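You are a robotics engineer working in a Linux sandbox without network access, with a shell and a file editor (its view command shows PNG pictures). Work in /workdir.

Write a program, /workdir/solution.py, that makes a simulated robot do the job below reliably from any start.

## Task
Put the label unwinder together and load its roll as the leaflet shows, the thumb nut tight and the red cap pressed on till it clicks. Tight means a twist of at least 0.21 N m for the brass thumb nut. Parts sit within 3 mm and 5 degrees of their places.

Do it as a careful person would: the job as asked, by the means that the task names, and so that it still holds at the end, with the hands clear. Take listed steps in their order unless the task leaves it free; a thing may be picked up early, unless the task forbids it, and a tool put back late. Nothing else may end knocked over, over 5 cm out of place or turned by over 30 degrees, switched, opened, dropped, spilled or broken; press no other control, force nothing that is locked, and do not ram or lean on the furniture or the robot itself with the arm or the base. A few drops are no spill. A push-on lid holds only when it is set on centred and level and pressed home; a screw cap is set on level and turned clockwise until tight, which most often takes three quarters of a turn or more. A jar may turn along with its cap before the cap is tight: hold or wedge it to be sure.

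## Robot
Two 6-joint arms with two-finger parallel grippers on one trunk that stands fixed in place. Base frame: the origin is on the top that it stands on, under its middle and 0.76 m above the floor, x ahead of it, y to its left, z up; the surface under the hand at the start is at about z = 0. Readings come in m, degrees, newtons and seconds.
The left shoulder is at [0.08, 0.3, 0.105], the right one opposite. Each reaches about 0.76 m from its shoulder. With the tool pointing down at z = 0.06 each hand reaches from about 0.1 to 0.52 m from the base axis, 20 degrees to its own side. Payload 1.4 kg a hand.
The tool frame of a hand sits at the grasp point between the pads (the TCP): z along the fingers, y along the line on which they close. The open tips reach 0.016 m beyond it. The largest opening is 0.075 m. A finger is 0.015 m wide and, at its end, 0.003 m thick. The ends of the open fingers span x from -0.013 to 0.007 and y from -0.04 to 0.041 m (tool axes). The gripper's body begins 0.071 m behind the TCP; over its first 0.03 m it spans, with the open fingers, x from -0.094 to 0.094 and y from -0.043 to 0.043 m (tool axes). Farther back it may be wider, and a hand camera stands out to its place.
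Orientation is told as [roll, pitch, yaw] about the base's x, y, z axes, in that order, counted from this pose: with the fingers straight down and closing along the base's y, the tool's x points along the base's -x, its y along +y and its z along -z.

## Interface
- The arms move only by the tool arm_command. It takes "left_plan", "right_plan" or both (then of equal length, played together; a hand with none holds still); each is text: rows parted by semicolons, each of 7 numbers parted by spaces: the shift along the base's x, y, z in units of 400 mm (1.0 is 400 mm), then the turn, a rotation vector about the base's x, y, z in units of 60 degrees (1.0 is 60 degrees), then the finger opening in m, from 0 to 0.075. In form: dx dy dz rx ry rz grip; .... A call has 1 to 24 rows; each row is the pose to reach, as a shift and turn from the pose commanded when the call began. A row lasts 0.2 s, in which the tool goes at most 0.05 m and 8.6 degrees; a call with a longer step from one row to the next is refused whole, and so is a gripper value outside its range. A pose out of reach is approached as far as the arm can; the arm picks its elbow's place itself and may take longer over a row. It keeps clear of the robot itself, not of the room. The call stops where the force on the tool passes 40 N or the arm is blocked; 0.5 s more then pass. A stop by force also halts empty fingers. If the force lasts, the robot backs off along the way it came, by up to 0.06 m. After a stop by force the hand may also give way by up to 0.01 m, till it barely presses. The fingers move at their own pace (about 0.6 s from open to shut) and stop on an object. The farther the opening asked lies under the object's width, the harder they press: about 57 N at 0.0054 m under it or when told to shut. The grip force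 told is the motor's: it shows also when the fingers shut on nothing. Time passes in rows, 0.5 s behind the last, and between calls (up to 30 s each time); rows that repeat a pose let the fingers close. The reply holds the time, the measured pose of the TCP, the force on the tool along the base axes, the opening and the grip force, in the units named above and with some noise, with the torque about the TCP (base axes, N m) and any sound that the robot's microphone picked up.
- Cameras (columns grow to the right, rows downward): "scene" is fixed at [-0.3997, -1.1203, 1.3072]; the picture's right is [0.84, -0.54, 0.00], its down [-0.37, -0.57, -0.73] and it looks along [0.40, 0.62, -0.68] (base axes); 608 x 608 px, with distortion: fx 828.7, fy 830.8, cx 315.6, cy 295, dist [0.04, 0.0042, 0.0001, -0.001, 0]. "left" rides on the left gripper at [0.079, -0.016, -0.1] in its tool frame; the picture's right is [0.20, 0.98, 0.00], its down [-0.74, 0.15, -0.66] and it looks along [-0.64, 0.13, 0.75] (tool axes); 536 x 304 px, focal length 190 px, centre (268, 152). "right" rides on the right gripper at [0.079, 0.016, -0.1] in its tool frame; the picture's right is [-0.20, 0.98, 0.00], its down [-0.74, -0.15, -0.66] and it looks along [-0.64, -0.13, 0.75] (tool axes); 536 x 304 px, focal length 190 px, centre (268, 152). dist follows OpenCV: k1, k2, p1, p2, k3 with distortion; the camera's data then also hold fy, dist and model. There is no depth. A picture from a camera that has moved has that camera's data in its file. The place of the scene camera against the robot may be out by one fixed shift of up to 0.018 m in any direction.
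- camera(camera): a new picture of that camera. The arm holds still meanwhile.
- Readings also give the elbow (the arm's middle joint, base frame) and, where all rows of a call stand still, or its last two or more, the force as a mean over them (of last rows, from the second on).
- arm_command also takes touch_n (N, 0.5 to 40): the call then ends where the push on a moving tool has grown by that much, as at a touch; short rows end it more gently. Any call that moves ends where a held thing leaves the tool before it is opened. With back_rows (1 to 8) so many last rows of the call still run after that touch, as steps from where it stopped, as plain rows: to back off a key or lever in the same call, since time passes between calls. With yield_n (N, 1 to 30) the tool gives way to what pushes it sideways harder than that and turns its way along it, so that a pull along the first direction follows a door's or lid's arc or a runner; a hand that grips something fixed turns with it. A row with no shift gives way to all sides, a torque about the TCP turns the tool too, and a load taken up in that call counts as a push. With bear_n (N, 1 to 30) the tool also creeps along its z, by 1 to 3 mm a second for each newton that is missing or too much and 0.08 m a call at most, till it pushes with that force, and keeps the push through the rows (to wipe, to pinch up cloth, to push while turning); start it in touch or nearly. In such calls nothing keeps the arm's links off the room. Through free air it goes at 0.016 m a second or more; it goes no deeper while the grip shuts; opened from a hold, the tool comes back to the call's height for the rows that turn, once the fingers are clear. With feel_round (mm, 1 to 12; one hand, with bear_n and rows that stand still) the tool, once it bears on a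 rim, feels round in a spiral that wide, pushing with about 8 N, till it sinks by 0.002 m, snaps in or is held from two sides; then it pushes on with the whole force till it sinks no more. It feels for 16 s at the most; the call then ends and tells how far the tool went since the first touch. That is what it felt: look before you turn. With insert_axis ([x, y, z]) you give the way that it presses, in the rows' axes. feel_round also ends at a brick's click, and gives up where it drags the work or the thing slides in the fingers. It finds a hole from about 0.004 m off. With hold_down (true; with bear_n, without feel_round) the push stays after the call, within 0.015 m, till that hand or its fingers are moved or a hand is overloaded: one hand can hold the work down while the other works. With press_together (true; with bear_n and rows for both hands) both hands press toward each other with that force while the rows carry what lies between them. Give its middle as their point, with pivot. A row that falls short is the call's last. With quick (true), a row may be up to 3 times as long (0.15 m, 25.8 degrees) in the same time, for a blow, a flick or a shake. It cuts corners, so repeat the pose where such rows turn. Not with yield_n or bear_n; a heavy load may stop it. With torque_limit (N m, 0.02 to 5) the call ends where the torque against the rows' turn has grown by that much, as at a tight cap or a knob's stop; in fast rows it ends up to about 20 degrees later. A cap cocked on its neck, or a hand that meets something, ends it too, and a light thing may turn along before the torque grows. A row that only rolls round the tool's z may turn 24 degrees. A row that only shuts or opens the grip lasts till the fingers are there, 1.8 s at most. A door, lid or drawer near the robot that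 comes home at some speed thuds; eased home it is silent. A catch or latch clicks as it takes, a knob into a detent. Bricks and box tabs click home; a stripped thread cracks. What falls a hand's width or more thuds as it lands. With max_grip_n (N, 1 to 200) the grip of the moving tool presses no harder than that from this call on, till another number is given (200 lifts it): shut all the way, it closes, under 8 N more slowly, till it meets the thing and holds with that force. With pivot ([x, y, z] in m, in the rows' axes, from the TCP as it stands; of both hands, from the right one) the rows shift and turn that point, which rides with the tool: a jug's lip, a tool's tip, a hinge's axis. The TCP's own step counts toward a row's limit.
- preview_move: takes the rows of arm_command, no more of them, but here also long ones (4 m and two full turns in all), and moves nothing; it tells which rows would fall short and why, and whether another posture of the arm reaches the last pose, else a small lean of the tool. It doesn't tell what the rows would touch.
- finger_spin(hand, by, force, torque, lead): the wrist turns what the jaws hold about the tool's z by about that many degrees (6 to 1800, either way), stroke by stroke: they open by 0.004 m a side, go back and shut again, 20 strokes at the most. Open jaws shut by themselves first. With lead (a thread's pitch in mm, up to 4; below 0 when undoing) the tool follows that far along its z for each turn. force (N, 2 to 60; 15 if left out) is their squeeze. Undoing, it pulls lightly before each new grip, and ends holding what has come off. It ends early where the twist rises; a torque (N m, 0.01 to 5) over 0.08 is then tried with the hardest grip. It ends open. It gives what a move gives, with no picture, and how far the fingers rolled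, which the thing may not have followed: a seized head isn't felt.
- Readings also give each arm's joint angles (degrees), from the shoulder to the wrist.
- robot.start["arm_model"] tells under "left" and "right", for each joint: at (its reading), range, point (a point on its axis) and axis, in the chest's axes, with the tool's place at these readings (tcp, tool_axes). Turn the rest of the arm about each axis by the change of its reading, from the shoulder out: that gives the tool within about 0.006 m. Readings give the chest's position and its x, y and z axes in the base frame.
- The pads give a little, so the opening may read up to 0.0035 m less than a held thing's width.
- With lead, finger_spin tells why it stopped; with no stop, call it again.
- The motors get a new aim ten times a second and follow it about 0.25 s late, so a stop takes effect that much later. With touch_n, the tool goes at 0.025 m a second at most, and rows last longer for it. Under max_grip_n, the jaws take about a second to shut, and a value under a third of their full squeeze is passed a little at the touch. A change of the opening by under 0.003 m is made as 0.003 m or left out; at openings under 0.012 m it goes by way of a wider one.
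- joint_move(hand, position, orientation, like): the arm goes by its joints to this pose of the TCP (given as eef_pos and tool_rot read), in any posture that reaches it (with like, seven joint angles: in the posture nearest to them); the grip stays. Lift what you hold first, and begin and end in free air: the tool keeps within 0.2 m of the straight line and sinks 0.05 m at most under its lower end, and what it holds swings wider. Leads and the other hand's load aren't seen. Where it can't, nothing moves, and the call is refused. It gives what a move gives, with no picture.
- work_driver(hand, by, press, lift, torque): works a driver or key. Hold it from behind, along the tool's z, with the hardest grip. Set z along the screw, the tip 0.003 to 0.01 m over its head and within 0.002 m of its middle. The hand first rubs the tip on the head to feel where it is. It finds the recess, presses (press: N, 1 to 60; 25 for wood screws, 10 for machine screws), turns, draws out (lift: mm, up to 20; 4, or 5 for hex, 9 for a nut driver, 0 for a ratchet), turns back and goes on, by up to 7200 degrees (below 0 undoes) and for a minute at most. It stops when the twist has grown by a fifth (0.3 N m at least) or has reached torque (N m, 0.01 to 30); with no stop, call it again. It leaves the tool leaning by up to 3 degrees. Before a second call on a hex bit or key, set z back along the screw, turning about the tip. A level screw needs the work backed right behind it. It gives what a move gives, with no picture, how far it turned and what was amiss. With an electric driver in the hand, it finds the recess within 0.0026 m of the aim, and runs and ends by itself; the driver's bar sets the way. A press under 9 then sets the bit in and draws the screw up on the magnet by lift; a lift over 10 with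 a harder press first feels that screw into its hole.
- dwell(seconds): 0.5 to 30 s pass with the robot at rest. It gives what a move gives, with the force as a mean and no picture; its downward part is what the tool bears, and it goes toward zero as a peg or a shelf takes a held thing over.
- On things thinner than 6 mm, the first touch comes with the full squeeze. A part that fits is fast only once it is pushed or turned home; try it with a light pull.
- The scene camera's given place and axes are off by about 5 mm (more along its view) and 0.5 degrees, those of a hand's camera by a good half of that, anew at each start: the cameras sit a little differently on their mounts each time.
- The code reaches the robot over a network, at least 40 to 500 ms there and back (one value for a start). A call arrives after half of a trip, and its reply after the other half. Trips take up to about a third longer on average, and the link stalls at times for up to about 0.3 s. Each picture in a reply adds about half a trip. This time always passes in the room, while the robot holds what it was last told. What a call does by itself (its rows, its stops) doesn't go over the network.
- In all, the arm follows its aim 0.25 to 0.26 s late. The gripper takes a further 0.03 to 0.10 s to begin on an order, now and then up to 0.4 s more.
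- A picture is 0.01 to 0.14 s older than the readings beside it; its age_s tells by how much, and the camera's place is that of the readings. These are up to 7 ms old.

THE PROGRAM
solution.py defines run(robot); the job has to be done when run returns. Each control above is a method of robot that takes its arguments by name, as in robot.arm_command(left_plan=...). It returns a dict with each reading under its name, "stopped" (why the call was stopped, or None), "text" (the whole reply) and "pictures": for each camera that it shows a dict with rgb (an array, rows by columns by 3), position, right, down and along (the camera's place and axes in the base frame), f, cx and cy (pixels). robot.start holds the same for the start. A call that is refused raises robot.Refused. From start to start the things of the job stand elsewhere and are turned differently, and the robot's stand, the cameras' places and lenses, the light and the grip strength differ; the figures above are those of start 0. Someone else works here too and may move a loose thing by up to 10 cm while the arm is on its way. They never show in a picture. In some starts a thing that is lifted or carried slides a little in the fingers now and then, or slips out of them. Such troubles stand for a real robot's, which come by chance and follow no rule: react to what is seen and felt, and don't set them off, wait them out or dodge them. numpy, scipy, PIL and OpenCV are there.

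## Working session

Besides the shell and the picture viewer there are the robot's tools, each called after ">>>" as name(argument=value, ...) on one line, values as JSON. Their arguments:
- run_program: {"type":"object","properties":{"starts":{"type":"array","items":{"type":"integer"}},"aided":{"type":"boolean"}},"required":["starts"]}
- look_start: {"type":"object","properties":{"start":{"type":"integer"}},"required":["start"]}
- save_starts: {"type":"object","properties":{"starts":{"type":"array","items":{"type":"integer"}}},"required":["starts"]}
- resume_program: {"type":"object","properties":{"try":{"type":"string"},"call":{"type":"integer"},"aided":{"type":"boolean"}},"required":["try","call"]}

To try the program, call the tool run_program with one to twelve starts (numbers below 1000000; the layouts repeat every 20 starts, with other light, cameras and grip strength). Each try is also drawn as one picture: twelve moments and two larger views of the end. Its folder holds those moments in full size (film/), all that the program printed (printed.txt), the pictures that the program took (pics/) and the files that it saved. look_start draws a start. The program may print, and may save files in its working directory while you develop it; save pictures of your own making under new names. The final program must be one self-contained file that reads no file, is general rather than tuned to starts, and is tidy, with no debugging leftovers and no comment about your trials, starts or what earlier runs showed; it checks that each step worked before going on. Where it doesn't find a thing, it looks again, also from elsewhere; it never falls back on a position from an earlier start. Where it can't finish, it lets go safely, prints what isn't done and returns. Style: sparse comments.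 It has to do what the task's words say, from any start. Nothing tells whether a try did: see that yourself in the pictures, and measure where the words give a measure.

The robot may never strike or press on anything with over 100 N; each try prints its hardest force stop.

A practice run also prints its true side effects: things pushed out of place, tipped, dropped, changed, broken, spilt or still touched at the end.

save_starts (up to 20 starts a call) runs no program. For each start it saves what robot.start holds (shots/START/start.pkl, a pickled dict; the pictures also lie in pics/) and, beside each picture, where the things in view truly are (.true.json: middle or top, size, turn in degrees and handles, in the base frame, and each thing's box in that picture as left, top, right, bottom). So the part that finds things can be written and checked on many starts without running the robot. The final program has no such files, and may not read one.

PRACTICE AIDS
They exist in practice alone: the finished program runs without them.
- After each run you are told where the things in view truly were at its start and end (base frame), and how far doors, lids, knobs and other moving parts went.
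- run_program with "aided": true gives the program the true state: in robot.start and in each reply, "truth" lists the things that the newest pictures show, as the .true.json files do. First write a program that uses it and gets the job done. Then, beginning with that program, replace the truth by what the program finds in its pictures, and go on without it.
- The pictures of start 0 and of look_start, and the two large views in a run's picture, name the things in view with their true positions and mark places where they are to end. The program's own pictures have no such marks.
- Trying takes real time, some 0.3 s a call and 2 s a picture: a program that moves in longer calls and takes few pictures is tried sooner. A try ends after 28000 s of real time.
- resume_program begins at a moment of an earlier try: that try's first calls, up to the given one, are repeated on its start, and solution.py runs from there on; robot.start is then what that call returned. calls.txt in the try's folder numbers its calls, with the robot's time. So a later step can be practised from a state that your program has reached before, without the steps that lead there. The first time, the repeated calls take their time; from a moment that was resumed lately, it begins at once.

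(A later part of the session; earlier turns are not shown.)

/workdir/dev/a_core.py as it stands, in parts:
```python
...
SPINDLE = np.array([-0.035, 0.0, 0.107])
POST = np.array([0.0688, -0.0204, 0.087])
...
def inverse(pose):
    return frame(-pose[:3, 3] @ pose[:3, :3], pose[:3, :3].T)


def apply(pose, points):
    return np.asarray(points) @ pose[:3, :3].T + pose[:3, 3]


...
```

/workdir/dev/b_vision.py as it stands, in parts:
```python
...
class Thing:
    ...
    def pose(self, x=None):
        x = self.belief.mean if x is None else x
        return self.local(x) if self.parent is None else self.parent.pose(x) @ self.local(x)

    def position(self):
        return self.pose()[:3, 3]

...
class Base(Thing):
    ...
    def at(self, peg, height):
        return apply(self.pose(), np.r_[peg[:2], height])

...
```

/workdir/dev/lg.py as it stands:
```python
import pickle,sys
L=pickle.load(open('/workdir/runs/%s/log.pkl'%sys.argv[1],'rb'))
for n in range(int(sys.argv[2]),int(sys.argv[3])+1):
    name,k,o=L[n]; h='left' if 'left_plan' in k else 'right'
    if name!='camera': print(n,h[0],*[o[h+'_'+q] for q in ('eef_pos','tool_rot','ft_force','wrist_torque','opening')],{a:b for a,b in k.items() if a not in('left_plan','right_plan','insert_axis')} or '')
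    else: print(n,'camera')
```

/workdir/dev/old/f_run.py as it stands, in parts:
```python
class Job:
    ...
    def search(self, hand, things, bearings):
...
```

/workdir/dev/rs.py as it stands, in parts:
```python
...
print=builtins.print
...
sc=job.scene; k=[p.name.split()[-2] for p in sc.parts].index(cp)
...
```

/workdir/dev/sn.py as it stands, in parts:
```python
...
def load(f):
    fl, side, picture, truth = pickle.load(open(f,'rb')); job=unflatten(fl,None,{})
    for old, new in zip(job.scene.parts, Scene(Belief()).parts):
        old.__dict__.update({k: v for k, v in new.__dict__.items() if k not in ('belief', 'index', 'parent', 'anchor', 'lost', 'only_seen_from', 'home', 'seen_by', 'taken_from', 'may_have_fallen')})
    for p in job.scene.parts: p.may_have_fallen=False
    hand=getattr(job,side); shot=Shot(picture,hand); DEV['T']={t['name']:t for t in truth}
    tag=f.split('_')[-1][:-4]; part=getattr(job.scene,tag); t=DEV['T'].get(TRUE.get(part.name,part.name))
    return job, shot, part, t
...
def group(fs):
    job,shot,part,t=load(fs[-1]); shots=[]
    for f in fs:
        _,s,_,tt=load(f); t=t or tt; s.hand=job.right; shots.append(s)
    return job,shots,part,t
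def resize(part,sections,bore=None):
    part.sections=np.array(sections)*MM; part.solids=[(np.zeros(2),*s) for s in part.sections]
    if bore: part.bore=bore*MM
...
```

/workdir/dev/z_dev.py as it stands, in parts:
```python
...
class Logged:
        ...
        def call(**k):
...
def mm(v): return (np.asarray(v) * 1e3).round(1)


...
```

```bash
cd /workdir/dev; cat b_vision.py; cat z_dev.py; cat x12.py; cat x0.py; cat rec.sh sum.sh
```

```text
class Outline:
    """Points on a thing's edges. Polarity 1 is brighter inside, -1 darker inside, 0 either."""

    def __init__(self):
        self.pieces = []

    def add(self, points, tangents, polarity=0, bias=0.2):
        count = len(points)
        self.pieces.append((points, unit(np.broadcast_to(tangents, (count, 3))), np.full(count, polarity),
                            np.full(count, bias), np.full(count, len(self.pieces))))

    def line(self, start, end, step=2 * MM, **kind):
        start, end = np.asarray(start, float), np.asarray(end, float)
        count = max(2, int(np.linalg.norm(end - start) / step))
        self.add(start + np.outer((np.arange(count) + 0.5) / count, end - start), end - start, **kind)

    def arc(self, centre, radius, middle=0.0, half=np.pi, **kind):
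        count = int(np.clip(2 * half * radius / (1.5 * MM), 10, 72))
        angles = middle + half * (2 * (np.arange(count) + 0.5) / count - 1)
        radial = np.c_[np.cos(angles), np.sin(angles), np.zeros(count)]
        self.add(centre + radius * radial, np.cross(UP, radial), **kind)

    def cylinder(self, radius, low, high, eye):
        facing = np.arctan2(eye[1], eye[0])
        half = np.arccos(min(1.0, radius / max(np.hypot(*eye[:2]), 1e-6)))
        near_end, far_end = (high * UP, low * UP) if eye[2] > low else (low * UP, high * UP)
        side_shows = high - low > 5 * MM or (high - low) * np.hypot(*unit(eye)[:2]) > 2.7 * MM
        if abs(unit(eye - near_end)[2]) > 0.15 and not low < eye[2] < high:
            self.arc(near_end, radius, facing + np.pi, np.pi - half)
        if half > 0.3:
            self.arc(near_end, radius, facing, half, bias=0.4 if side_shows else 0.8)
        if half > 0.3 and side_shows:
            self.arc(far_end, radius, facing, half, bias=0.4)
            margin = min(2 * MM, (high - low) / 4)
            for sign in (1, -1):
                side = radius * heading(facing + sign * half)
                self.line(side + (low + margin) * UP, side + (high - margin) * UP, bias=0.3)

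    def arrays(self):
        return [np.concatenate(column) for column in zip(*self.pieces)]


class Thing:
    """A rigid thing that lies in the room, sits on another thing or is held by a hand."""

    centre = np.zeros(3)

    def __init__(self, belief, name):
        self.belief, self.name = belief, name
        self.index = belief.add(np.zeros(6))
        self.parent, self.anchor, self.may_have_fallen = None, None, False
        self.lost, self.only_seen_from, self.seen_by = True, None, set()

    def put(self, anchor, shift, tilt=0.0, spin=0.0, parent=None):
        self.parent, self.anchor = parent, anchor
        self.lost, self.only_seen_from, self.seen_by = False, None, set()
        variances = np.square([np.broadcast_to(shift, 3), [tilt, tilt, spin]]) @ np.square(anchor[:3, :3])
        self.belief.reset(self.index, 0.0, np.sqrt(variances).ravel())

    def lose(self, place):
        self.put(frame(place * [1, 1, 0]), 0.0)
        self.lost = True

    def local(self, x):
        return self.anchor @ frame(x[self.index[:3]], rot(x[self.index[3:]]))

    def pose(self, x=None):
        x = self.belief.mean if x is None else x
        return self.local(x) if self.parent is None else self.parent.pose(x) @ self.local(x)

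    def position(self):
        return self.pose()[:3, 3]

    def middle(self):
        return apply(self.pose(), self.centre)

    def confirmed(self, hand=None):
        return not self.lost and (hand.side in self.seen_by if hand else bool(self.seen_by))

    def variables(self):
        return np.r_[self.index, self.parent.index] if isinstance(self.parent, Thing) else self.index


class Part(Thing):
    """Coaxial cylinders (radius, bottom, top), the widest first, with the origin in the middle of the underside."""

    def __init__(self, belief, name, sections, bore, tint, seat, gripped=0, blind=False):
        super().__init__(belief, name)
        self.tint, self.seat, self.bore, self.blind = tint, seat, bore * MM, blind
        self.sections = np.array(sections) * MM
        self.solids = [(np.zeros(2), *section) for section in self.sections]
        self.radius, self.height = self.sections[0, 0], self.sections[:, 2].max()
        self.centre, self.reversible = self.height / 2 * UP, len(sections) == 1
        self.width, self.grip_bottom = 2 * self.sections[gripped, 0], self.sections[gripped, 1] if gripped else 0.0
        self.home, self.taken_from = None, None

    def attitudes(self, spacing):
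        """The ways in which it can rest, upright first. From one to the next its ends shift by the spacing."""
        upside_down = [] if self.reversible else [rot([np.pi, 0, 0])]
        yaws = np.arange(0, np.pi if self.reversible else 2 * np.pi, spacing / max(self.height / 2, 0.7 * self.radius))
        return [np.eye(3)] + upside_down + [rot(UP * yaw) @ rot([0, np.pi / 2, 0]) for yaw in yaws]

    def spot(self, pose=None):
        """The point under its middle that is level with its lowest point."""
        pose = self.pose() if pose is None else pose
        rise, sections = pose[2, 2], self.sections
        lowest = (sections[:, 1:] * rise - sections[:, :1] * np.sqrt(max(0.0, 1 - rise ** 2))).min()
        return np.r_[apply(pose, self.centre)[:2], pose[2, 3] + lowest]

    def foot(self):
        """Where its underside is if it stands straight."""
        return self.middle() - self.centre

    def resting(self, spot, axes):
        return frame(spot - self.spot(frame(axes=axes)), axes)

    def upright(self):
        return self.pose()[2, 2] > 0.7

    def looks_right(self, colour, bleached=False):
        """Whether the colours' ratios of red and of blue to green fit the part, perhaps bleached by glare."""
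        ratios = np.log((colour[..., [0, 2]] + 5) / (colour[..., [1]] + 5))
        low, high = np.array(self.tint).T
        if bleached:
            low, high = np.minimum(low, -0.1), np.maximum(high, 0.1)
        return ((ratios > low) & (ratios < high)).all(axis=-1)

    def outline(self, eye):
        outline = Outline()
        for section in self.sections:
            outline.cylinder(*section, eye)
        steepness = unit(eye - self.centre)[2]
        if steepness < -0.35 or (steepness > 0.35 and not self.blind):
            outline.arc(self.height * (steepness > 0) * UP, self.bore, polarity=-1, bias=0.4)
        return outline


class Base(Thing):
    solids = [(SPINDLE[:2], 3.8 * MM, PLATE_TOP, SPINDLE[2]),
              (POST[:2], 8 * MM, PLATE_TOP, FOOT_TOP),
              (POST[:2], 2.8 * MM, FOOT_TOP, POST[2])]
    corners = np.c_[PLATE_HALF * [[-1, -1], [1, -1], [1, 1], [-1, 1]], np.full(4, PLATE_TOP)]

    def outline(self, eye):
        outline = Outline()
        for start, end in zip(self.corners, np.roll(self.corners, -1, axis=0)):
            side_shows = (eye - start) @ np.cross(end - start, UP) > 0
            outline.line(start, end, step=3 * MM, polarity=1, bias=0.4 if side_shows else 0.12)
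        return outline

    def at(self, peg, height):
        return apply(self.pose(), np.r_[peg[:2], height])

    def distance(self, points):
        """How far the points lie outside the plate."""
        outside = np.abs(apply(inverse(self.pose()), points)[..., :2]) - PLATE_HALF
        return np.linalg.norm(np.maximum(outside, 0), axis=-1)

    def gap_to_plate(self, points):
        local = apply(inverse(self.pose()), points)
        return np.maximum((np.abs(local[:, :2]) - PLATE_HALF).max(axis=1), local[:, 2] - PLATE_TOP)


FINGER = np.array([[x, y, z] for x, z, thick in [(-7, 12, 2), (5, 12, 2), (8, 5, 3), (-15, 1, 3), (9, -25, 9),
                                                 (10, -66, 25), (-62, -66, 25)] for y in (0, thick)]) * MM
FINGER_FACES = ConvexHull(FINGER).equations


def behind_cylinder(points, eye, axis, radius, low, high):
    """Whether the sight lines from the points to the eye pass through an upright cylinder."""
    ray = eye - points
    rise = np.where(np.abs(ray[:, 2]) < 1e-9, 1e-9, ray[:, 2])
    ends = np.sort(np.c_[low - points[:, 2], high - points[:, 2]] / rise[:, None], axis=1)
    first, last = np.maximum(ends[:, 0], 0), np.minimum(ends[:, 1], 1)
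    offset = points[:, :2] - axis
    nearest = np.clip(-np.sum(offset * ray[:, :2], axis=1) / np.sum(ray[:, :2] ** 2, axis=1), first, last)
    return (first < last) & (np.linalg.norm(offset + nearest[:, None] * ray[:, :2], axis=1) < radius)


def behind_fingers(points, eye, opening, margin):
    """The same for the two fingers, in the tool frame."""
    hidden = np.zeros(len(points), bool)
    for sign in (1, -1):
        start, end = (np.atleast_2d(p) * [1, sign, 1] - [0, opening / 2, 0] for p in (points, eye))
        out_start, out_end = (p @ FINGER_FACES[:, :3].T + FINGER_FACES[:, 3] - margin for p in (start, end))
        cross = out_start / (out_start - out_end + 1e-12)
        enter = np.where(out_start > 0, np.where(out_end > 0, 2, cross), 0).max(axis=1)
        leave = np.where(out_end > 0, cross, 1).min(axis=1)
        hidden |= enter < leave
    return hidden


class Shot:
    """A hand camera's picture with the readings that go with it."""

    BODY_ROW = 228

    def __init__(self, picture, hand):
        self.hand, self.opening = hand, hand.opening
        self.rgb = np.asarray(picture["rgb"], np.float32)
        self.focal, self.centre = picture["f"], np.array([picture["cx"], picture["cy"]], float)
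        axes = rot(rotvec(np.array([picture[key] for key in ("right", "down", "along")]).T))
        read = frame(picture["position"], axes) @ inverse(hand.errors.nominal_mount)
        self.posture = Posture(hand.chain, hand.angles, read)

    def camera(self, x):
        return self.hand.errors.tool(self.posture, x) @ self.hand.errors.camera(x)

    def view(self, thing, x):
        """The thing's pose in the camera's frame."""
        if thing.parent is self.hand:
            return inverse(self.hand.errors.camera(x)) @ thing.local(x)
        return inverse(self.camera(x)) @ thing.pose(x)

    def pixels(self, points):
        return points[..., :2] / np.maximum(points[..., 2:], 1e-3) * self.focal + self.centre

    def sample(self, pixels, image=None):
        grid = (pixels - 0.5).astype(np.float32)
        return cv2.remap(self.rgb if image is None else image, grid[..., 0], grid[..., 1], cv2.INTER_LINEAR,
                         borderMode=cv2.BORDER_REPLICATE)

    def clear(self, points, x, margin=2 * MM):
        """Whether points in the camera's frame are in the picture and not behind the hand."""
        pixels = self.pixels(points)
        inside = (points[:, 2] > 0.02) & (pixels > 2.5).all(axis=1) & (pixels[:, 0] < self.rgb.shape[1] - 2.5)
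        mount = self.hand.errors.camera(x)
        return inside & (pixels[:, 1] < self.BODY_ROW) & ~behind_fingers(
            apply(mount, points), mount[:3, 3], self.opening, margin)

    def covers(self, point, x):
        return self.clear(apply(inverse(self.camera(x)), [point]), x)[0]

    def find_edges(self, pixels, normals, polarity, reach):
        """Offsets along the normals to the likeliest edges, and their strengths."""
        step = 0.5
        along = np.arange(-np.ceil(reach) - 2, np.ceil(reach) + 2.1, step)
        grid = pixels[:, None] + along[:, None] * normals[:, None]
        sideways = normals[:, None, ::-1] * [-1, 1]
        profile = sum(self.sample(grid + k * sideways) for k in (-1, 0, 1)) / 3
        slope = gaussian_filter1d(profile, 1.3, axis=1, order=1, mode="nearest") / step
        strength = np.where(polarity[:, None] == 0, np.sqrt(np.mean(slope ** 2, axis=2)),
                            -polarity[:, None] * slope.mean(axis=2))
        middle = strength[:, 1:-1]
        peak = (middle >= strength[:, :-2]) & (middle > strength[:, 2:]) & (np.abs(along[1:-1]) <= reach + 0.5)
        rating = np.where(peak, middle * np.exp(-(along[1:-1] / reach) ** 2), 0)
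        rows, best = np.arange(len(pixels)), rating.argmax(axis=1) + 1
        before, top, after = (strength[rows, best + k] for k in (-1, 0, 1))
        offset = along[best] + step * np.clip((before - after) / (2 * (before - 2 * top + after) - 1e-9), -1, 1)
        return offset, np.where(rating.max(axis=1) > 0, top, 0)


class Trace:
    """A thing's visible edge points in one picture and where the picture has them."""

    def __init__(self, shot, thing, others, x, reach):
        self.shot, self.thing = shot, thing
        view = shot.view(thing, x)
        columns = thing.outline(inverse(view)[:3, 3]).arrays()
        points = apply(view, columns[0])
        seen = shot.clear(points, x, -0.7 * MM if thing.parent is shot.hand else 2 * MM)
        for other in others:
            to_other = inverse(shot.view(other, x))
            grow = -0.3 * MM if thing in (other, other.parent) else 1.2 * MM
            for axis, radius, low, high in other.solids:
                seen &= ~behind_cylinder(apply(to_other, points), to_other[:3, 3], axis, radius + grow,
                                         low + 0.2 * MM, high - 0.2 * MM)
        self.share = seen.mean()
        self.points, tangents, polarity, self.bias, self.group = (column[seen] for column in columns)
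        pixels = shot.pixels(points[seen])
        direction = unit(shot.pixels(apply(view, self.points + tangents * 1e-4)) - pixels)
        self.normals = direction[:, ::-1] * [-1, 1]
        offset, self.strength = (shot.find_edges(pixels, self.normals, polarity, reach) if seen.any()
                                 else np.zeros((2, 0)))
        self.found = pixels + offset[:, None] * self.normals

    def misses(self, x):
        pixels = self.shot.pixels(apply(self.shot.view(self.thing, x), self.points))
        return np.sum((self.found - pixels) * self.normals, axis=1)

    def support(self, x):
        """The share of the visible points that lie on an edge."""
        good = (np.abs(self.misses(x)) < 0.9) & (self.strength > 2)
        return good.mean() if len(good) >= 12 else 0.0

    def normal_equations(self, x, index, reach):
        misses = self.misses(x)
        jacobian = np.zeros((len(misses), len(index)))
        for column, variable in enumerate(index):
            nudged = x.copy()
            nudged[variable] += 1e-6
            jacobian[:, column] = (misses - self.misses(nudged)) / 1e-6
        variance = 0.3 ** 2 + (2.5 / np.maximum(self.strength, 0.1)) ** 2 + (reach / 8) ** 2
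        weight = (self.strength > 1.5) / variance / (1 + (misses / max(0.6, reach / 3)) ** 2)
        table = np.c_[jacobian, misses]
        moments = table.T @ (table * weight[:, None])
        for group in np.unique(self.group):
            # All points of one edge share an unknown bias, which is taken out here.
            rows = self.group == group
            total = weight[rows] @ table[rows]
            moments -= np.outer(total, total) / (weight[rows].sum() + 1 / self.bias[rows][0] ** 2)
        return moments[:-1, :-1], moments[:-1, -1]


class Fit:
    """The update of the belief that fits a thing's outline to a picture."""

    def __init__(self, belief, shot, thing, others, reach, guess=None):
        self.belief = belief
        index = np.r_[shot.hand.errors.index, thing.variables()]
        prior, x = belief.cov[np.ix_(index, index)], belief.mean if guess is None else guess
        reaches = [reach]
        while reaches[-1] > 1.6:
            reaches.append(max(1.5, reaches[-1] * 0.65))
        for reach in reaches + [1.5]:
            self.trace = Trace(shot, thing, others, x, reach)
            for _ in range(2):
                information, pull = self.trace.normal_equations(x, index, reach)
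                pull = pull + information @ (x - belief.mean)[index]
                shrink = np.linalg.inv(np.eye(len(index)) + information @ prior)
                x = belief.mean + belief.cov[:, index] @ shrink @ pull
        self.x = x
        self.cov = belief.cov - belief.cov[:, index] @ shrink @ information @ belief.cov[index]
        self.surprise = float(np.sqrt(max(0.0, (shrink @ pull) @ prior @ (shrink @ pull))))
        self.support, self.share = self.trace.support(x), self.trace.share

    def accept(self):
        self.belief.mean, self.belief.cov = self.x.copy(), (self.cov + self.cov.T) / 2


import pickle, time
np.set_printoptions(suppress=True, linewidth=200)
TRUE = {'base': 'unwinder base', 'label roll': 'blank label roll', 'thumb nut': 'brass thumb nut', 'red cap': 'red post cap'}
DEV = {'T': {}, 'n': 0, 'draw': True, 'log': [], 'k': 0}


import builtins
def print(*a):
    with open('debug.txt', 'a') as f: builtins.print(*a, file=f)
    if str(a[0]).startswith(('Not done', 'The unwinder')): builtins.print(*a)


class Logged:
    def __init__(s, robot):
        s.r = robot; s.start = robot.start; s.Refused = robot.Refused; DEV['log'].append(('start', {}, robot.start)); s.note(robot.start)
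    def note(s, o):
        for t in o.get('truth') or []: DEV['T'][t['name']] = t
    def __getattr__(s, name):
        if name.startswith('__') or name == 'r': raise AttributeError(name)
        def call(**k):
            o = getattr(s.r, name)(**k); DEV['n'] += 1; s.note(o)
            DEV['log'].append((name, k, o if name != 'camera' else {**o, 'pictures': {c: {a: b for a, b in p.items() if a != 'rgb'} for c, p in o['pictures'].items()}}))
            opts = {a: (np.round(b, 3).tolist() if not isinstance(b, (str, bool)) else b) for a, b in k.items() if not a.endswith('_plan')}
            if name != 'camera' and (o['stopped'] or opts or o.get('heard')):
                h = k.get('hand') or ('left' if 'left_plan' in k else 'right')
                extra = [l for l in o['text'].split('\n') if l.strip() and not l.startswith(('left_', 'right_', 't:', 'chest', 'left joints', 'right joints', 'stopped in'))]
                print('#%d' % DEV['n'], name, opts, 't', o['t'], 'F', o[h + '_ft_force'], 'M', o[h + '_wrist_torque'], 'op', o[h + '_opening'], o[h + '_finger_force'], 'STOP', o['stopped'], extra)
            return o
        return call
    def __getstate__(s): return {}


def mm(v): return (np.asarray(v) * 1e3).round(1)


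def debug(kind, *a):
    n = '#%d' % DEV['n']
    if kind in ('track', 'adopt', 'peg'):
        shot, thing, fit, good, reach = a; P = thing.pose(fit.x); t = DEV['T'].get(TRUE.get(thing.name, thing.name))
        print(n, kind, thing.name, 'OK' if good else 'FAIL', 'sup %.2f sh %.2f su %.1f re %.1f' % (fit.support, fit.share, fit.surprise, reach), mm(P[:3, 3]), 'true', t and t['centre'], t and t.get('tilt', ''), *(['inhand', mm(thing.local(fit.x)[:3, 3]), (fit.x[thing.index[3:5]] / DEG).round(1)] if isinstance(thing.parent, Hand) else []))
        if DEV['draw'] and (not good or thing.parent is not None):
            k = 3; im = cv2.resize((255 * (shot.rgb[:, :, ::-1] / 255) ** .7).astype(np.uint8), None, fx=k, fy=k, interpolation=cv2.INTER_CUBIC)
            for th, tr in [(thing, fit.trace)]:
                for p, e, st in zip(shot.pixels(apply(shot.view(th, fit.x), tr.points)), tr.misses(fit.x), tr.strength):
                    cv2.circle(im, tuple(int(v) for v in np.round((p * k - .5) * 16)), 12, (0, 255, 0) if abs(e) < .9 and st > 2 else (0, 0, 255), -1, cv2.LINE_AA, 4)
            cv2.imwrite('fit_%03d_%s.jpg' % (DEV['n'], thing.name.split()[-1]), im)
    elif kind == 'way':
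        if a[0] > .95: print(n, 'way %.2f' % a[0], mm(a[1][:3, 3]), a[1][:3, 2].round(2))
    elif kind == 'examine':
        t = DEV['T'].get(TRUE.get(a[0], a[0])); print(n, kind, a[0], '%.2f' % a[1], mm(a[2]), a[3].round(2), 'true', t and (t['centre'], t['tilt']))
    elif kind == 'grasp':
        hand, part, goal = a; print(n, 'grasp miss (tool)', mm((inverse(goal) @ hand.pose())[:3, 3]), (rotvec((inverse(goal) @ hand.pose())[:3, :3]) / DEG).round(1), 'F', hand.reading('ft_force'))
    elif kind == 'held':
        hand, part = a; x = hand.belief.mean; print(n, 'held', part.name, mm(part.local(x)[:3, 3]), 'dx', mm(x[part.index[:3]]), (x[part.index[3:]] / DEG).round(1), 'op', hand.opening, hand.reading('finger_force'), 'F', hand.reading('ft_force'))
    elif kind in ('aim', 'low'):
        hand, part, top = a; P = part.pose(); print(n, kind, part.name, mm(P[:3, 3] - top), 'tilt', (P[:2, 2] / DEG).round(1), 'F', hand.reading('ft_force'), 'op', hand.opening)
    else:
        print(n, kind, *[v.round(3) if isinstance(v, np.ndarray) else round(v, 2) if isinstance(v, float) else v for v in a])


def flatten(o, memo=None):
    memo = {} if memo is None else memo
    if isinstance(o, Logged): return ('@robot',)
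    if type(o).__name__ in OWN:
        if id(o) in memo: return ('@ref', id(o))
        memo[id(o)] = 1
        return ('@obj', id(o), type(o).__name__, {k: flatten(v, memo) for k, v in o.__dict__.items()})
    if type(o) in (list, set, tuple): return ('@seq', type(o).__name__, [flatten(v, memo) for v in o])
    if isinstance(o, dict): return ('@dict', [(flatten(k, memo), flatten(v, memo)) for k, v in o.items()])
    return ('@val', tuple(o) if isinstance(o, Seat) else o)


def unflatten(f, robot, memo):
    if f[0] == '@robot': return robot
    if f[0] == '@ref': return memo[f[1]]
    if f[0] == '@obj':
        o = memo[f[1]] = object.__new__(globals()[f[2]])
        for k, v in f[3].items(): o.__dict__[k] = unflatten(v, robot, memo)
        return o
    if f[0] == '@seq': return {'list': list, 'set': set, 'tuple': tuple}[f[1]](unflatten(v, robot, memo) for v in f[2])
    if f[0] == '@dict': return {unflatten(k, robot, memo): unflatten(v, robot, memo) for k, v in f[1]}
    return f[1]


OWN = {'Job', 'Hand', 'Scene', 'Belief', 'Chain', 'ArmErrors', 'Posture', 'Part', 'Base', 'Thing'}


def checkpoint(job, name):
    print('CHECKPOINT', name, DEV['n']); pickle.dump((DEV['n'], flatten(job)), open('state_%s.pkl' % name, 'wb'))


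def restore(robot, path):
    DEV['n'], f = pickle.load(open(path, 'rb')); job = unflatten(f, robot, {})
    for old, new in zip(job.scene.parts, Scene(Belief()).parts):
        old.__dict__.update({k: v for k, v in new.__dict__.items() if k not in ('belief', 'index', 'parent', 'anchor', 'lost', 'only_seen_from', 'home', 'seen_by', 'taken_from', 'may_have_fallen')})
    return job


def run(robot):
    try: experiment(Logged(robot))
    finally: pickle.dump(DEV['log'], open('log.pkl', 'wb')); print('cpu', time.process_time())


def release_on_way(job, R, rng):
    sc = job.scene; part = R.held
    radius, bearing = R.chain.polar(sc.base.at(part.seat.peg, 0))
    r0, b0 = R.chain.polar(part.position())
    b = b0 + rng.uniform(.1, .9) * (bearing - b0); r = rng.uniform(.22, .3); d = .3 * np.sign(bearing - b0)
    if rng.random() < .2: now = end = R.posture.read; place = part.position()
    else:
        job.travel(R, R.aloft(r, b - d)); now = R.posture.read; end = R.reading_for(R.aloft(r, b + d)); place = R.aloft(r, b)[:3, 3]
    rows = []
    for i in range(7):
        q = between(now, end, (i + 1) / 7)
        rows.append(np.r_[(q[:3, 3] - now[:3, 3]) / 0.4, rotvec(q[:3, :3] @ now[:3, :3].T) / (60 * DEG), 0 if i < 3 else .075])
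    R.held = None; R.grip = .075; part.lose(place)
    R.note(job.robot.arm_command(**{R.side + '_plan': "; ".join(" ".join(f"{v:.5f}" for v in row) for row in rows)}))


def experiment(robot):
    job = Job(robot); done = set(); aim = Job.aim
    rng = np.random.default_rng(int(abs(robot.start['right_eef_pos'][2]) * 1e5))
    def dropping(job, hand):
        if hand.held.name not in done:
            done.add(hand.held.name); name = hand.held.name; release_on_way(job, hand, rng); raise Setback('TEST DROP ' + name)
        aim(job, hand)
    Job.aim = dropping
    job.run()


def experiment(robot):
    Job(robot).run()
#!/bin/bash
for d in /workdir/runs/$1*; do echo "== $(basename $d)"; grep -E "Setback|examine [a-z ]* [12]\.| turn |Not done|Traceback|Error|limit at" $d/debug.txt | sed -E 's/ +/ /g; s/arm_command.*STOP//' | cut -c1-${2:-150} | uniq -c | sed -E 's/^ *1 //'; done
#!/bin/bash
# one compact summary per run folder
for d in /workdir/runs/$1_start*; do echo "== $(basename $d): $(grep -E ' plan ' $d/debug.txt | sed -E "s/.*\('(.).*', ([0-9]+)\)/\1\2/; s/.*None/-/" | tr '\n' ' ') | $(grep ' height ' $d/debug.txt | awk '{printf "%.0f ", $NF}') | re99 $(grep -c 're 99' $d/debug.txt) fails $(grep -c 'track.*FAIL' $d/debug.txt) feel $(grep -c feel_round $d/debug.txt)"; grep -B1 -E "Setback|Traceback|Not done" $d/debug.txt | awk '/^#/{n=$1} /Setback|Traceback|Not done/{print "   " n, $0}' | cut -c1-140 | head -${2:-12}; done
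```

```bash
cd /workdir/dev; ls /workdir/runs | tail -8; ./rec.sh 024_start15; grep -n "did not get down" -B12 /workdir/runs/024_start15/debug.txt | head -50 | cut -c1-220; df -h /workdir | tail -1
```

```text
022_start15
022_start17
022_start19
022_start3
022_start8
023_start0
024_start1
024_start15
== 024_start15
Setback: TEST DROP brake collar.
#44 examine brake collar 1.76 [ 262.6 -408.4 9.6] [ 0.02 -0.17 0.98] true ([0.27, -0.397, 0.013], 10)
#52 examine brake collar 1.71 [ 261.2 -406.9 14.8] [ 0.02 -0.18 0.98] true ([0.27, -0.397, 0.013], 10)
Setback: TEST DROP blue hub flange.
#146 examine blue hub flange 1.52 [243.7 179.3 19.7] [0.01 0.05 1. ] true ([0.247, 0.186, 0.02], 3)
#154 examine blue hub flange 1.66 [242.1 179.1 19.5] [0. 0.05 1. ] true ([0.247, 0.186, 0.02], 3)
Setback: TEST DROP label roll.
#222 examine label roll 1.79 [ 254.1 -157.5 34. ] [-0. 0. 1.] true ([0.257, -0.15, 0.035], 0)
#230 examine label roll 1.73 [ 251.7 -158.2 36.8] [ 0. -0. 1.] true ([0.257, -0.15, 0.035], 0)
      9 Setback: the fingers did not get down round the label roll.
Not done: label roll, orange top flange, thumb nut, guide roller, red cap.
312-#230 way 1.30 [ 249.7 -158.8   15.9] [0.03 0.   1.  ]
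313-#230 way 1.40 [ 251.6 -159.4   15.8] [0. 0. 1.]
314-#230 way 1.43 [ 253.1 -158.8   15.9] [-0. -0.  1.]
315-#230 way 1.24 [ 254.8 -156.3   15.1] [-0.04 -0.02  1.  ]
316-#230 examine label roll 1.73 [ 251.7 -158.2   36.8] [ 0. -0.  1.] true ([0.257, -0.15, 0.035], 0)
317-#230 plan label roll ('right', 10)
318-#232 track base OK sup 1.00 sh 0.45 su 3.3 re 2.5 [ 199.3 -152.     0. ] true [0.205, -0.145, 0.053] 0
319-#232 track label roll OK sup 0.98 sh 1.00 su 1.9 re 2.5 [ 251.7 -158.3   15.7] true [0.257, -0.15, 0.035] 0
320-#232 track blue hub flange OK sup 0.97 sh 0.52 su 2.7 re 77.0 [ 183.7 -120.    26.4] true [0.189, -0.113, 0.039] 0
321-#234 track base OK sup 1.00 sh 0.37 su 1.5 re 2.5 [ 199.2 -152.     0. ] true [0.205, -0.145, 0.053] 0
322-#234 track label roll OK sup 0.94 sh 1.00 su 0.7 re 2.5 [ 252.2 -159.2   15.8] true [0.257, -0.15, 0.035] 0
323-#234 track blue hub flange OK sup 0.84 sh 0.43 su 0.4 re 77.0 [ 183.7 -120.    26.4] true [0.189, -0.113, 0.039] 0
324:Setback: the fingers did not get down round the label roll.
325-#241 track base OK sup 1.00 sh 0.80 su 1.3 re 2.5 [ 199.3 -152.     0. ] true [0.205, -0.145, 0.053] 0
326-#241 track label roll OK sup 0.94 sh 0.95 su 2.6 re 2.5 [ 252.  -158.6   15.3] true [0.257, -0.15, 0.035] 0
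327-#241 track blue hub flange OK sup 0.95 sh 0.70 su 2.6 re 77.0 [ 183.8 -120.1   26.4] true [0.189, -0.113, 0.039] 0
328-#241 plan label roll ('right', 10)
329-#243 track base OK sup 1.00 sh 0.46 su 3.5 re 2.5 [ 199.3 -152.     0. ] true [0.205, -0.145, 0.053] 0
330-#243 track label roll OK sup 0.97 sh 1.00 su 2.8 re 2.5 [ 251.9 -158.4   15.2] true [0.257, -0.15, 0.035] 0
331-#243 track blue hub flange OK sup 0.95 sh 0.51 su 0.7 re 77.0 [ 183.8 -120.    26.4] true [0.189, -0.113, 0.039] 0
332-#246 track base OK sup 0.99 sh 0.36 su 0.7 re 2.5 [ 199.3 -152.     0. ] true [0.205, -0.145, 0.053] 0
333-#246 track label roll OK sup 0.97 sh 1.00 su 1.4 re 2.5 [ 251.9 -158.5   15.3] true [0.257, -0.15, 0.035] 0
334-#246 track blue hub flange OK sup 0.89 sh 0.43 su 0.5 re 77.0 [ 183.8 -120.    26.4] true [0.189, -0.113, 0.039] 0
335:Setback: the fingers did not get down round the label roll.
336-#253 track base OK sup 0.97 sh 0.80 su 1.4 re 2.5 [ 199.3 -152.     0. ] true [0.205, -0.145, 0.053] 0
337-#253 track label roll OK sup 0.98 sh 0.94 su 0.8 re 2.5 [ 251.9 -158.5   15.3] true [0.257, -0.15, 0.035] 0
338-#253 track blue hub flange OK sup 0.96 sh 0.69 su 2.3 re 77.0 [ 183.8 -120.1   26.5] true [0.189, -0.113, 0.039] 0
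339-#253 plan label roll ('right', 10)
340-#255 track base OK sup 1.00 sh 0.45 su 2.4 re 2.5 [ 199.3 -152.     0. ] true [0.205, -0.145, 0.053] 0
341-#255 track label roll OK sup 0.97 sh 1.00 su 1.8 re 2.5 [ 251.9 -158.4   15.3] true [0.257, -0.15, 0.035] 0
342-#255 track blue hub flange OK sup 0.92 sh 0.51 su 0.8 re 77.0 [ 183.8 -120.1   26.5] true [0.189, -0.113, 0.039] 0
343-#258 track base OK sup 0.99 sh 0.37 su 0.9 re 2.5 [ 199.3 -152.     0. ] true [0.205, -0.145, 0.053] 0
344-#258 track label roll OK sup 0.95 sh 1.00 su 0.5 re 2.5 [ 251.9 -158.4   15.3] true [0.257, -0.15, 0.035] 0
345-#258 track blue hub flange OK sup 0.83 sh 0.43 su 0.7 re 77.0 [ 183.8 -120.    26.4] true [0.189, -0.113, 0.039] 0
346:Setback: the fingers did not get down round the label roll.
347-#265 track base OK sup 0.96 sh 0.81 su 2.4 re 2.5 [ 199.3 -152.     0. ] true [0.205, -0.145, 0.053] 0
348-#265 track label roll OK sup 0.97 sh 0.94 su 1.3 re 2.5 [ 251.9 -158.4   15.3] true [0.257, -0.15, 0.035] 0
349-#265 track blue hub flange OK sup 0.94 sh 0.70 su 2.8 re 77.0 [ 183.9 -120.1   26.5] true [0.189, -0.113, 0.039] 0
350-#265 plan label roll ('right', 10)
351-#267 track base OK sup 1.00 sh 0.45 su 3.4 re 2.5 [ 199.3 -152.     0. ] true [0.205, -0.145, 0.053] 0
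352-#267 track label roll OK sup 0.98 sh 1.00 su 2.3 re 2.5 [ 251.9 -158.4   15.2] true [0.257, -0.15, 0.035] 0
353-#267 track blue hub flange OK sup 0.91 sh 0.51 su 0.6 re 77.0 [ 183.9 -120.1   26.5] true [0.189, -0.113, 0.039] 0
354-#269 track base OK sup 0.99 sh 0.38 su 2.1 re 2.5 [ 199.3 -152.     0. ] true [0.205, -0.145, 0.053] 0
355-#269 track label roll OK sup 0.97 sh 1.00 su 0.5 re 2.5 [ 252.5 -159.4   15.8] true [0.257, -0.15, 0.035] 0
356-#269 track blue hub flange OK sup 0.86 sh 0.43 su 1.0 re 77.0 [ 183.9 -120.    26.5] true [0.189, -0.113, 0.039] 0
357:Setback: the fingers did not get down round the label roll.
358-#276 track base OK sup 0.99 sh 0.79 su 1.2 re 2.5 [ 199.4 -152.     0. ] true [0.205, -0.145, 0.053] 0
359-#276 track label roll OK sup 0.96 sh 0.94 su 3.5 re 2.5 [ 252.2 -158.5   15.1] true [0.257, -0.15, 0.035] 0
360-#276 track blue hub flange OK sup 0.95 sh 0.69 su 2.4 re 77.0 [ 183.9 -120.1   26.5] true [0.189, -0.113, 0.039] 0
361-#276 plan label roll ('right', 10)
/dev/vda        252G  3.9G   78G   5% /
```

View /workdir/runs/024_start15/film.png

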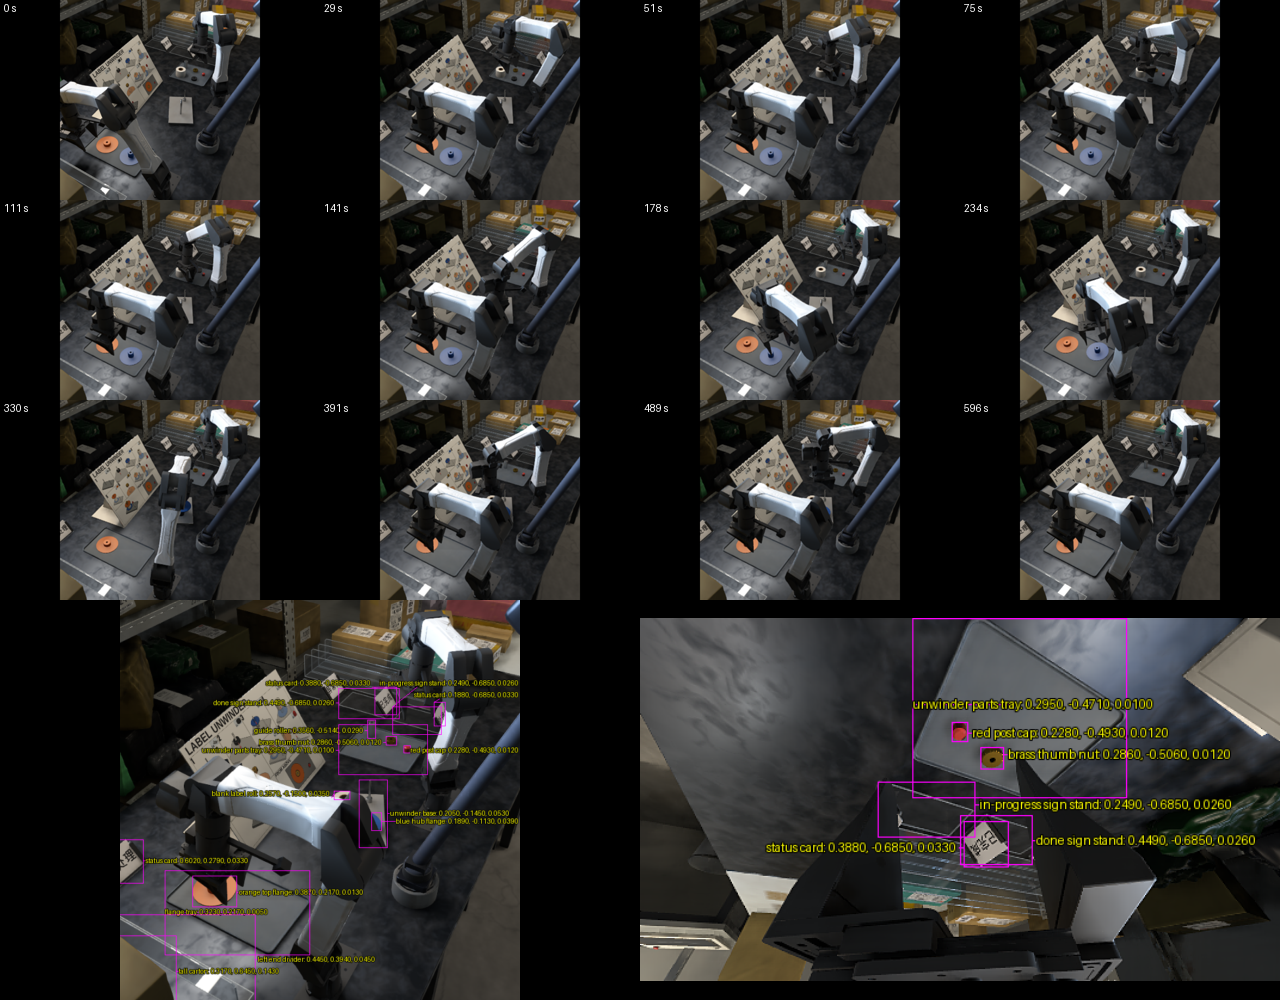

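```bash
cd /workdir/dev; python3 lg.py 024_start15 232 242 | cut -c1-230; cat replay.py; cat rs.py | head -40
```

```text
232 camera
233 r [0.2527, -0.1469, 0.066] [-0.3, -13.2, 115.5] [0.6, 0.8, 0.1] [-0.03, -0.02, -0.07] 0.0749 
234 camera
235 r [0.2514, -0.1484, 0.0562] [-0.2, -13.5, 115.5] [0.0, -0.1, 0.1] [0.0, 0.03, -0.01] 0.0749 
236 r [0.2513, -0.1483, 0.0496] [-0.4, -13.5, 115.6] [-0.8, 0.2, 0.1] [-0.01, 0.01, 0.01] 0.0749 
237 r [0.2512, -0.1485, 0.0489] [-0.4, -13.6, 115.6] [0.2, -1.6, 6.2] [0.33, 0.3, 0.1] 0.0749 
238 r [0.2531, -0.148, 0.1431] [-0.2, -13.5, 115.5] [-2.0, 0.2, -1.6] [0.03, -0.01, 0.0] 0.0749 
239 r [0.2519, -0.1482, 0.1512] [-0.2, -13.5, 115.6] [-0.6, -0.3, -2.6] [0.05, -0.06, 0.0] 0.0749 
240 r [0.184, -0.1973, 0.1509] [3.5, -1.7, 35.6] [1.0, 2.1, 0.5] [0.03, 0.0, 0.05] 0.0749 
241 camera
242 r [0.2529, -0.1489, 0.0999] [-0.6, -13.2, 114.5] [-1.1, 0.2, -1.1] [-0.05, 0.02, -0.07] 0.0749 
# usage: replay.py run [max_calls]; feeds a run's logged replies to the current build until the calls differ
import sys, os, pickle, cv2, glob
run=sys.argv[1]; top=int(sys.argv[2]) if len(sys.argv)>2 else 10**9
log=pickle.load(open(f'/workdir/runs/{run}/log.pkl','rb'))
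pics=sorted(f for f in glob.glob(f'/workdir/runs/{run}/pics/*.png') if not os.path.basename(f).startswith('000'))
os.makedirs('/tmp/rp',exist_ok=True); os.chdir('/tmp/rp')
class Done(BaseException): pass
class Fake:
    start=log[0][2]; n=0; p=0
    class Refused(Exception): pass
    def __getattr__(s,name):
        def call(**k):
            s.n+=1
            if s.n>=len(log) or s.n>top or log[s.n][0]!=name or any(a.endswith('_plan') and a not in log[s.n][1] for a in k): print('DIVERGED at',s.n,name); raise Done
            o=log[s.n][2]
            if name=='camera':
                o['pictures'][k['camera']]['rgb']=cv2.imread(pics[s.p])[:,:,::-1]; s.p+=1
            return o
        return call
exec(open('/workdir/solution.py').read())
print=builtins.print
try: Job(Logged(Fake())).run()
except Done: pass
# usage: rs.py run checkpoint [max_calls]; replays from a checkpoint with the current build
import sys, os, pickle, cv2, glob
folder, cp = sys.argv[1:3]; top=int(sys.argv[3]) if len(sys.argv)>3 else 10**9
log=pickle.load(open(f'/workdir/runs/{folder}/log.pkl','rb'))
pics=sorted(f for f in glob.glob(f'/workdir/runs/{folder}/pics/*.png') if not os.path.basename(f).startswith('000'))
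os.makedirs('/tmp/rp',exist_ok=True); os.chdir('/tmp/rp')
class Done(BaseException): pass
class Fake:
    start=log[0][2]; n=0; p=0
    class Refused(Exception): pass
    def __getattr__(s,name):
        def call(**k):
            s.n+=1
            if s.n>=len(log) or s.n>top or log[s.n][0]!=name or any(a.endswith('_plan') and a not in log[s.n][1] for a in k): print('DIVERGED at',s.n,name); raise Done
            o=log[s.n][2]
            if name=='camera':
                o['pictures'][k['camera']]['rgb']=cv2.imread(pics[s.p])[:,:,::-1]; s.p+=1
            return o
        return call
exec(open('/workdir/solution.py').read())
print=builtins.print
fake=Fake(); job=restore(Logged(fake), f'/workdir/runs/{folder}/state_{cp}.pkl')
fake.n=DEV['n']; fake.p=sum(1 for e in log[1:fake.n+1] if e[0]=='camera')
sc=job.scene; k=[p.name.split()[-2] for p in sc.parts].index(cp)
for p in sc.parts[:k+1]: sc.settle(p)
try:
    for p in sc.parts[k+1:]:
        while not job.attempt_to(job.install, p): job.attempt+=1
        job.attempt=0
except Done: pass
```

```bash
cd /workdir/dev; cat > /tmp/q1.py <<'EOF'
import sys
sys.argv=['rs.py','024_start15','hub','237']
exec(open('/workdir/dev/rs.py').read())
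h=job.right; P=h.pose(); b=sc.base
print('pose',mm(P[:3,3]))
for name,p in [('spindle top',b.at(SPINDLE,0.107)),('post top',b.at(POST,0.087)),('flange c',b.at(SPINDLE,0.029)),('hub top',b.at(SPINDLE,0.052)),('roll',sc.roll.position())]:
    print(name, mm(apply(inverse(P),p)), mm(p-P[:3,3]))
EOF
python3 /tmp/q1.py 2>&1 | tail -8
```

```text
#218 arm_command {} t 376.2 F [-0.5, -1.1, -0.8] M [-0.01, 0.06, -0.01] op 0.0749 0.1 STOP None ['heard: thud']
DIVERGED at 219 camera
pose [ 196.5 -100.9  150.9]
spindle top [24.1 -1.4 43. ] [-11.7 -19.1 -43.9]
post top [ 92.3 -82.9  60.3] [  16.2 -121.1  -63.9]
flange c [ 27.2  -1.4 120.9] [ -11.7  -19.1 -121.9]
hub top [26.3 -1.4 98. ] [-11.7 -19.1 -98.9]
roll [-1.8 -0.3 22.5] [  1.9   2.1 -22.4]
```

```bash
cd /workdir/dev; cat > pic.py <<'EOF'
# usage: pic.py run call [call...] -> /tmp/pic.png
import sys, pickle, glob, os, cv2, numpy as np
run=sys.argv[1]; log=pickle.load(open(f'/workdir/runs/{run}/log.pkl','rb'))
pics=sorted(f for f in glob.glob(f'/workdir/runs/{run}/pics/*.png') if not os.path.basename(f).startswith('000'))
pics.sort(key=lambda f:int(os.path.basename(f).split('_')[0]))
cams=[i for i,e in enumerate(log) if e[0]=='camera']; ims=[]
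for c in map(int,sys.argv[2:]):
    k=int(np.searchsorted(cams,c)); im=cv2.imread(pics[k]); im=(255*(im/255)**.65).astype(np.uint8)
    s=2 if len(sys.argv)<=4 else 1.2
    im=cv2.resize(im,None,fx=s,fy=s,interpolation=cv2.INTER_CUBIC); cv2.putText(im,str(cams[k]),(5,20),0,.7,(0,255,255),2); ims.append(im)
if len(ims)>2:
    if len(ims)%2: ims.append(ims[0]*0)
    ims=[np.hstack(ims[i:i+2]) for i in range(0,len(ims),2)]
cv2.imwrite('/tmp/pic.png',np.vstack(ims))
EOF
python3 pic.py 024_start15 232 234
```

```text
(no output)
```

View /tmp/pic.png

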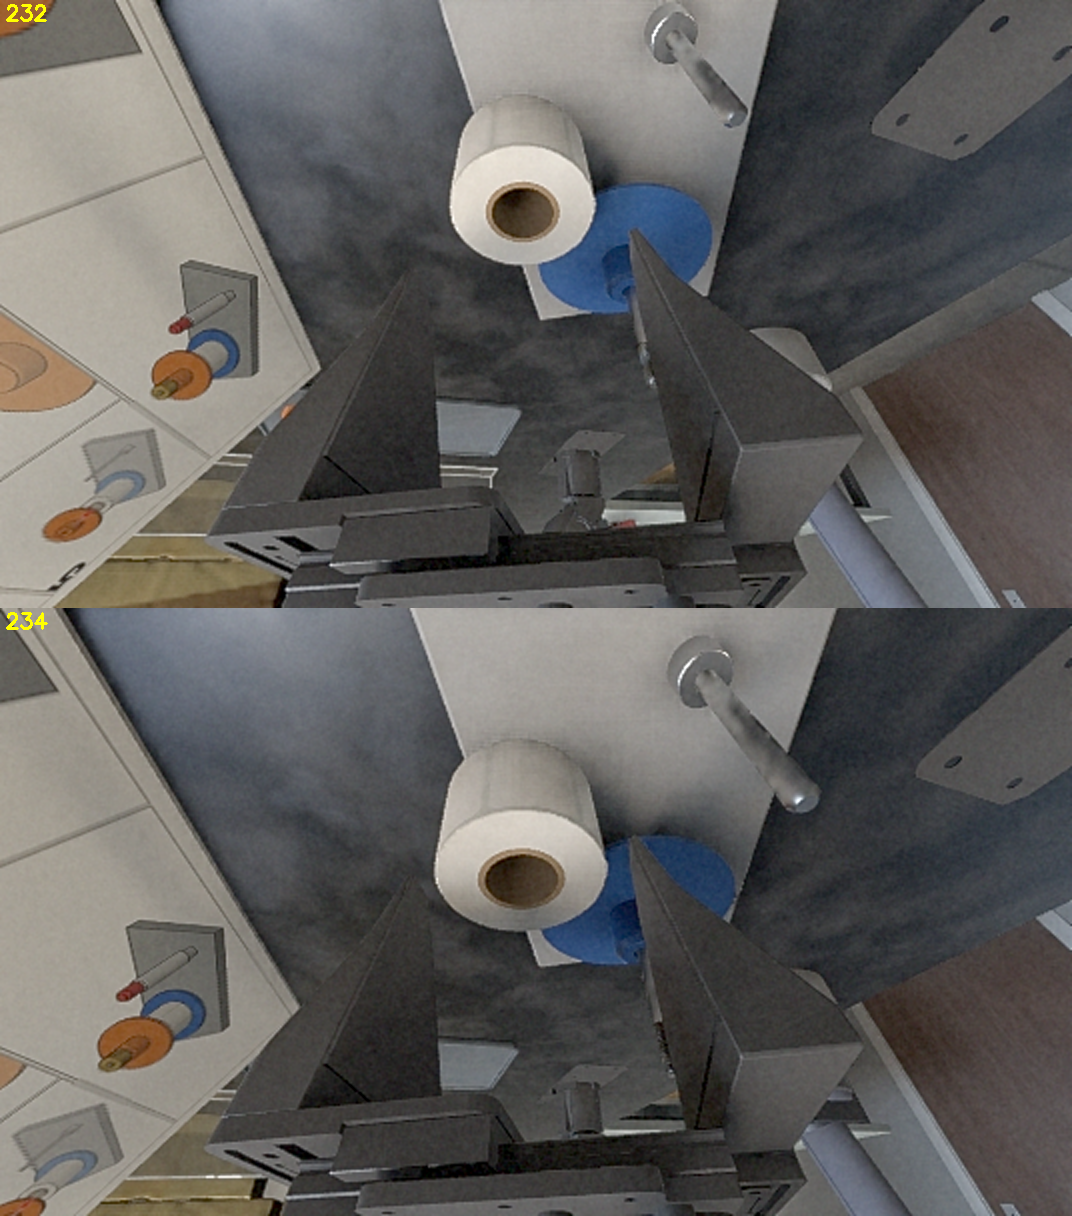

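```bash
cd /workdir/runs; for f in $(grep -l "slipped out" */debug.txt); do python3 - "$f" <<'EOF'
import sys,re,pickle,os
f=sys.argv[1]; L=open(f).read().split('\n')
try: log=pickle.load(open(os.path.dirname(f)+'/log.pkl','rb'))
except Exception: log=None
for i,l in enumerate(L):
    m=re.match(r'Setback: the (.*) slipped out',l)
    if m:
        n=[int(x.split()[0][1:]) for x in L[:i] if x.startswith('#')][-1]
        held=[x for x in L[:i] if 'grasp miss' in x][-1].split()[0]
        tr=[re.search(r'true (.*?)( inhand|$)',x).group(1) for x in L[:i] if 'track '+m.group(1) in x and 'inhand' not in x][-1:]
        home=[re.search(r're [\d.]+ (\[.*?\])',x).group(1) for x in L[:i] if 'track '+m.group(1) in x and 'inhand' not in x][-1:]
        aft=[re.search(r're [\d.]+ (\[.*?\])',x).group(1) for x in L[i:] if 'track '+m.group(1)+' OK' in x or 'peg '+m.group(1)+' OK' in x][:1]
        base=[re.search(r're [\d.]+ (\[.*?\])',x).group(1) for x in L[:i] if 'track base OK' in x][-1:]
        print(f.split('/')[0],m.group(1),held,n,re.sub(' +',' ','from %s to %s base %s'%(home,aft,base)))
EOF
done
```

```text
018_start4 guide roller #389 406 from ['[ 291.1 -636.9 5.6]'] to [] base ['[ 293.4 -202.8 0. ]']
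019_start12 label roll #136 139 from ['[ 331.2 -563.8 4.8]'] to ['[ 329.1 -561.5 5.1]'] base ['[ 239.8 -218.6 0. ]']
019_start14 blue hub flange #87 94 from ['[298.3 381.1 5.6]'] to ['[245.9 -15.2 26.6]'] base ['[210.7 -13.3 0. ]']
019_start14 label roll #112 117 from ['[ 410.1 -287.1 4.6]'] to ['[ 420. -291.7 3.5]'] base ['[210.9 -13.2 0. ]']
019_start4 label roll #210 213 from ['[ 307.2 -554.3 6.3]'] to ['[ 306.9 -552.6 6. ]'] base ['[ 294.5 -202.8 0. ]']
019_start4 thumb nut #327 365 from ['[ 227.6 -607.7 5.2]'] to ['[ 204.2 -232.4 16.9]'] base ['[ 296.2 -202. 0. ]']
019_start4 thumb nut #378 393 from ['[ 203.8 -232.4 17.5]'] to [] base ['[ 295.5 -201.3 0. ]']
020_start24 blue hub flange #110 115 from ['[264.8 -36.7 0.1]'] to ['[ 302.8 -173.4 7.4]'] base ['[ 284.3 -284.1 0. ]']
020_start24 guide roller #778 783 from ['[240.3 -18.9 -0.2]'] to [] base ['[ 250.3 -291.7 0. ]']
020_start27 guide roller #359 364 from ['[ 517.4 -467. 5. ]'] to [] base ['[186.6 -35.2 0. ]']
020_start29 orange top flange #166 169 from ['[436.3 150.6 6. ]'] to ['[440.4 152.3 4.8]'] base ['[ 227.3 -199.4 0. ]']
024_start1 blue hub flange #138 141 from ['[301.9 359.9 4.6]'] to ['[300.4 359.5 5. ]'] base ['[206.8 -8.8 0. ]']
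024_start1 orange top flange #326 331 from ['[430. 373.3 5.1]'] to ['[289.5 181.3 3.5]'] base ['[208.1 -8.2 0. ]']
```

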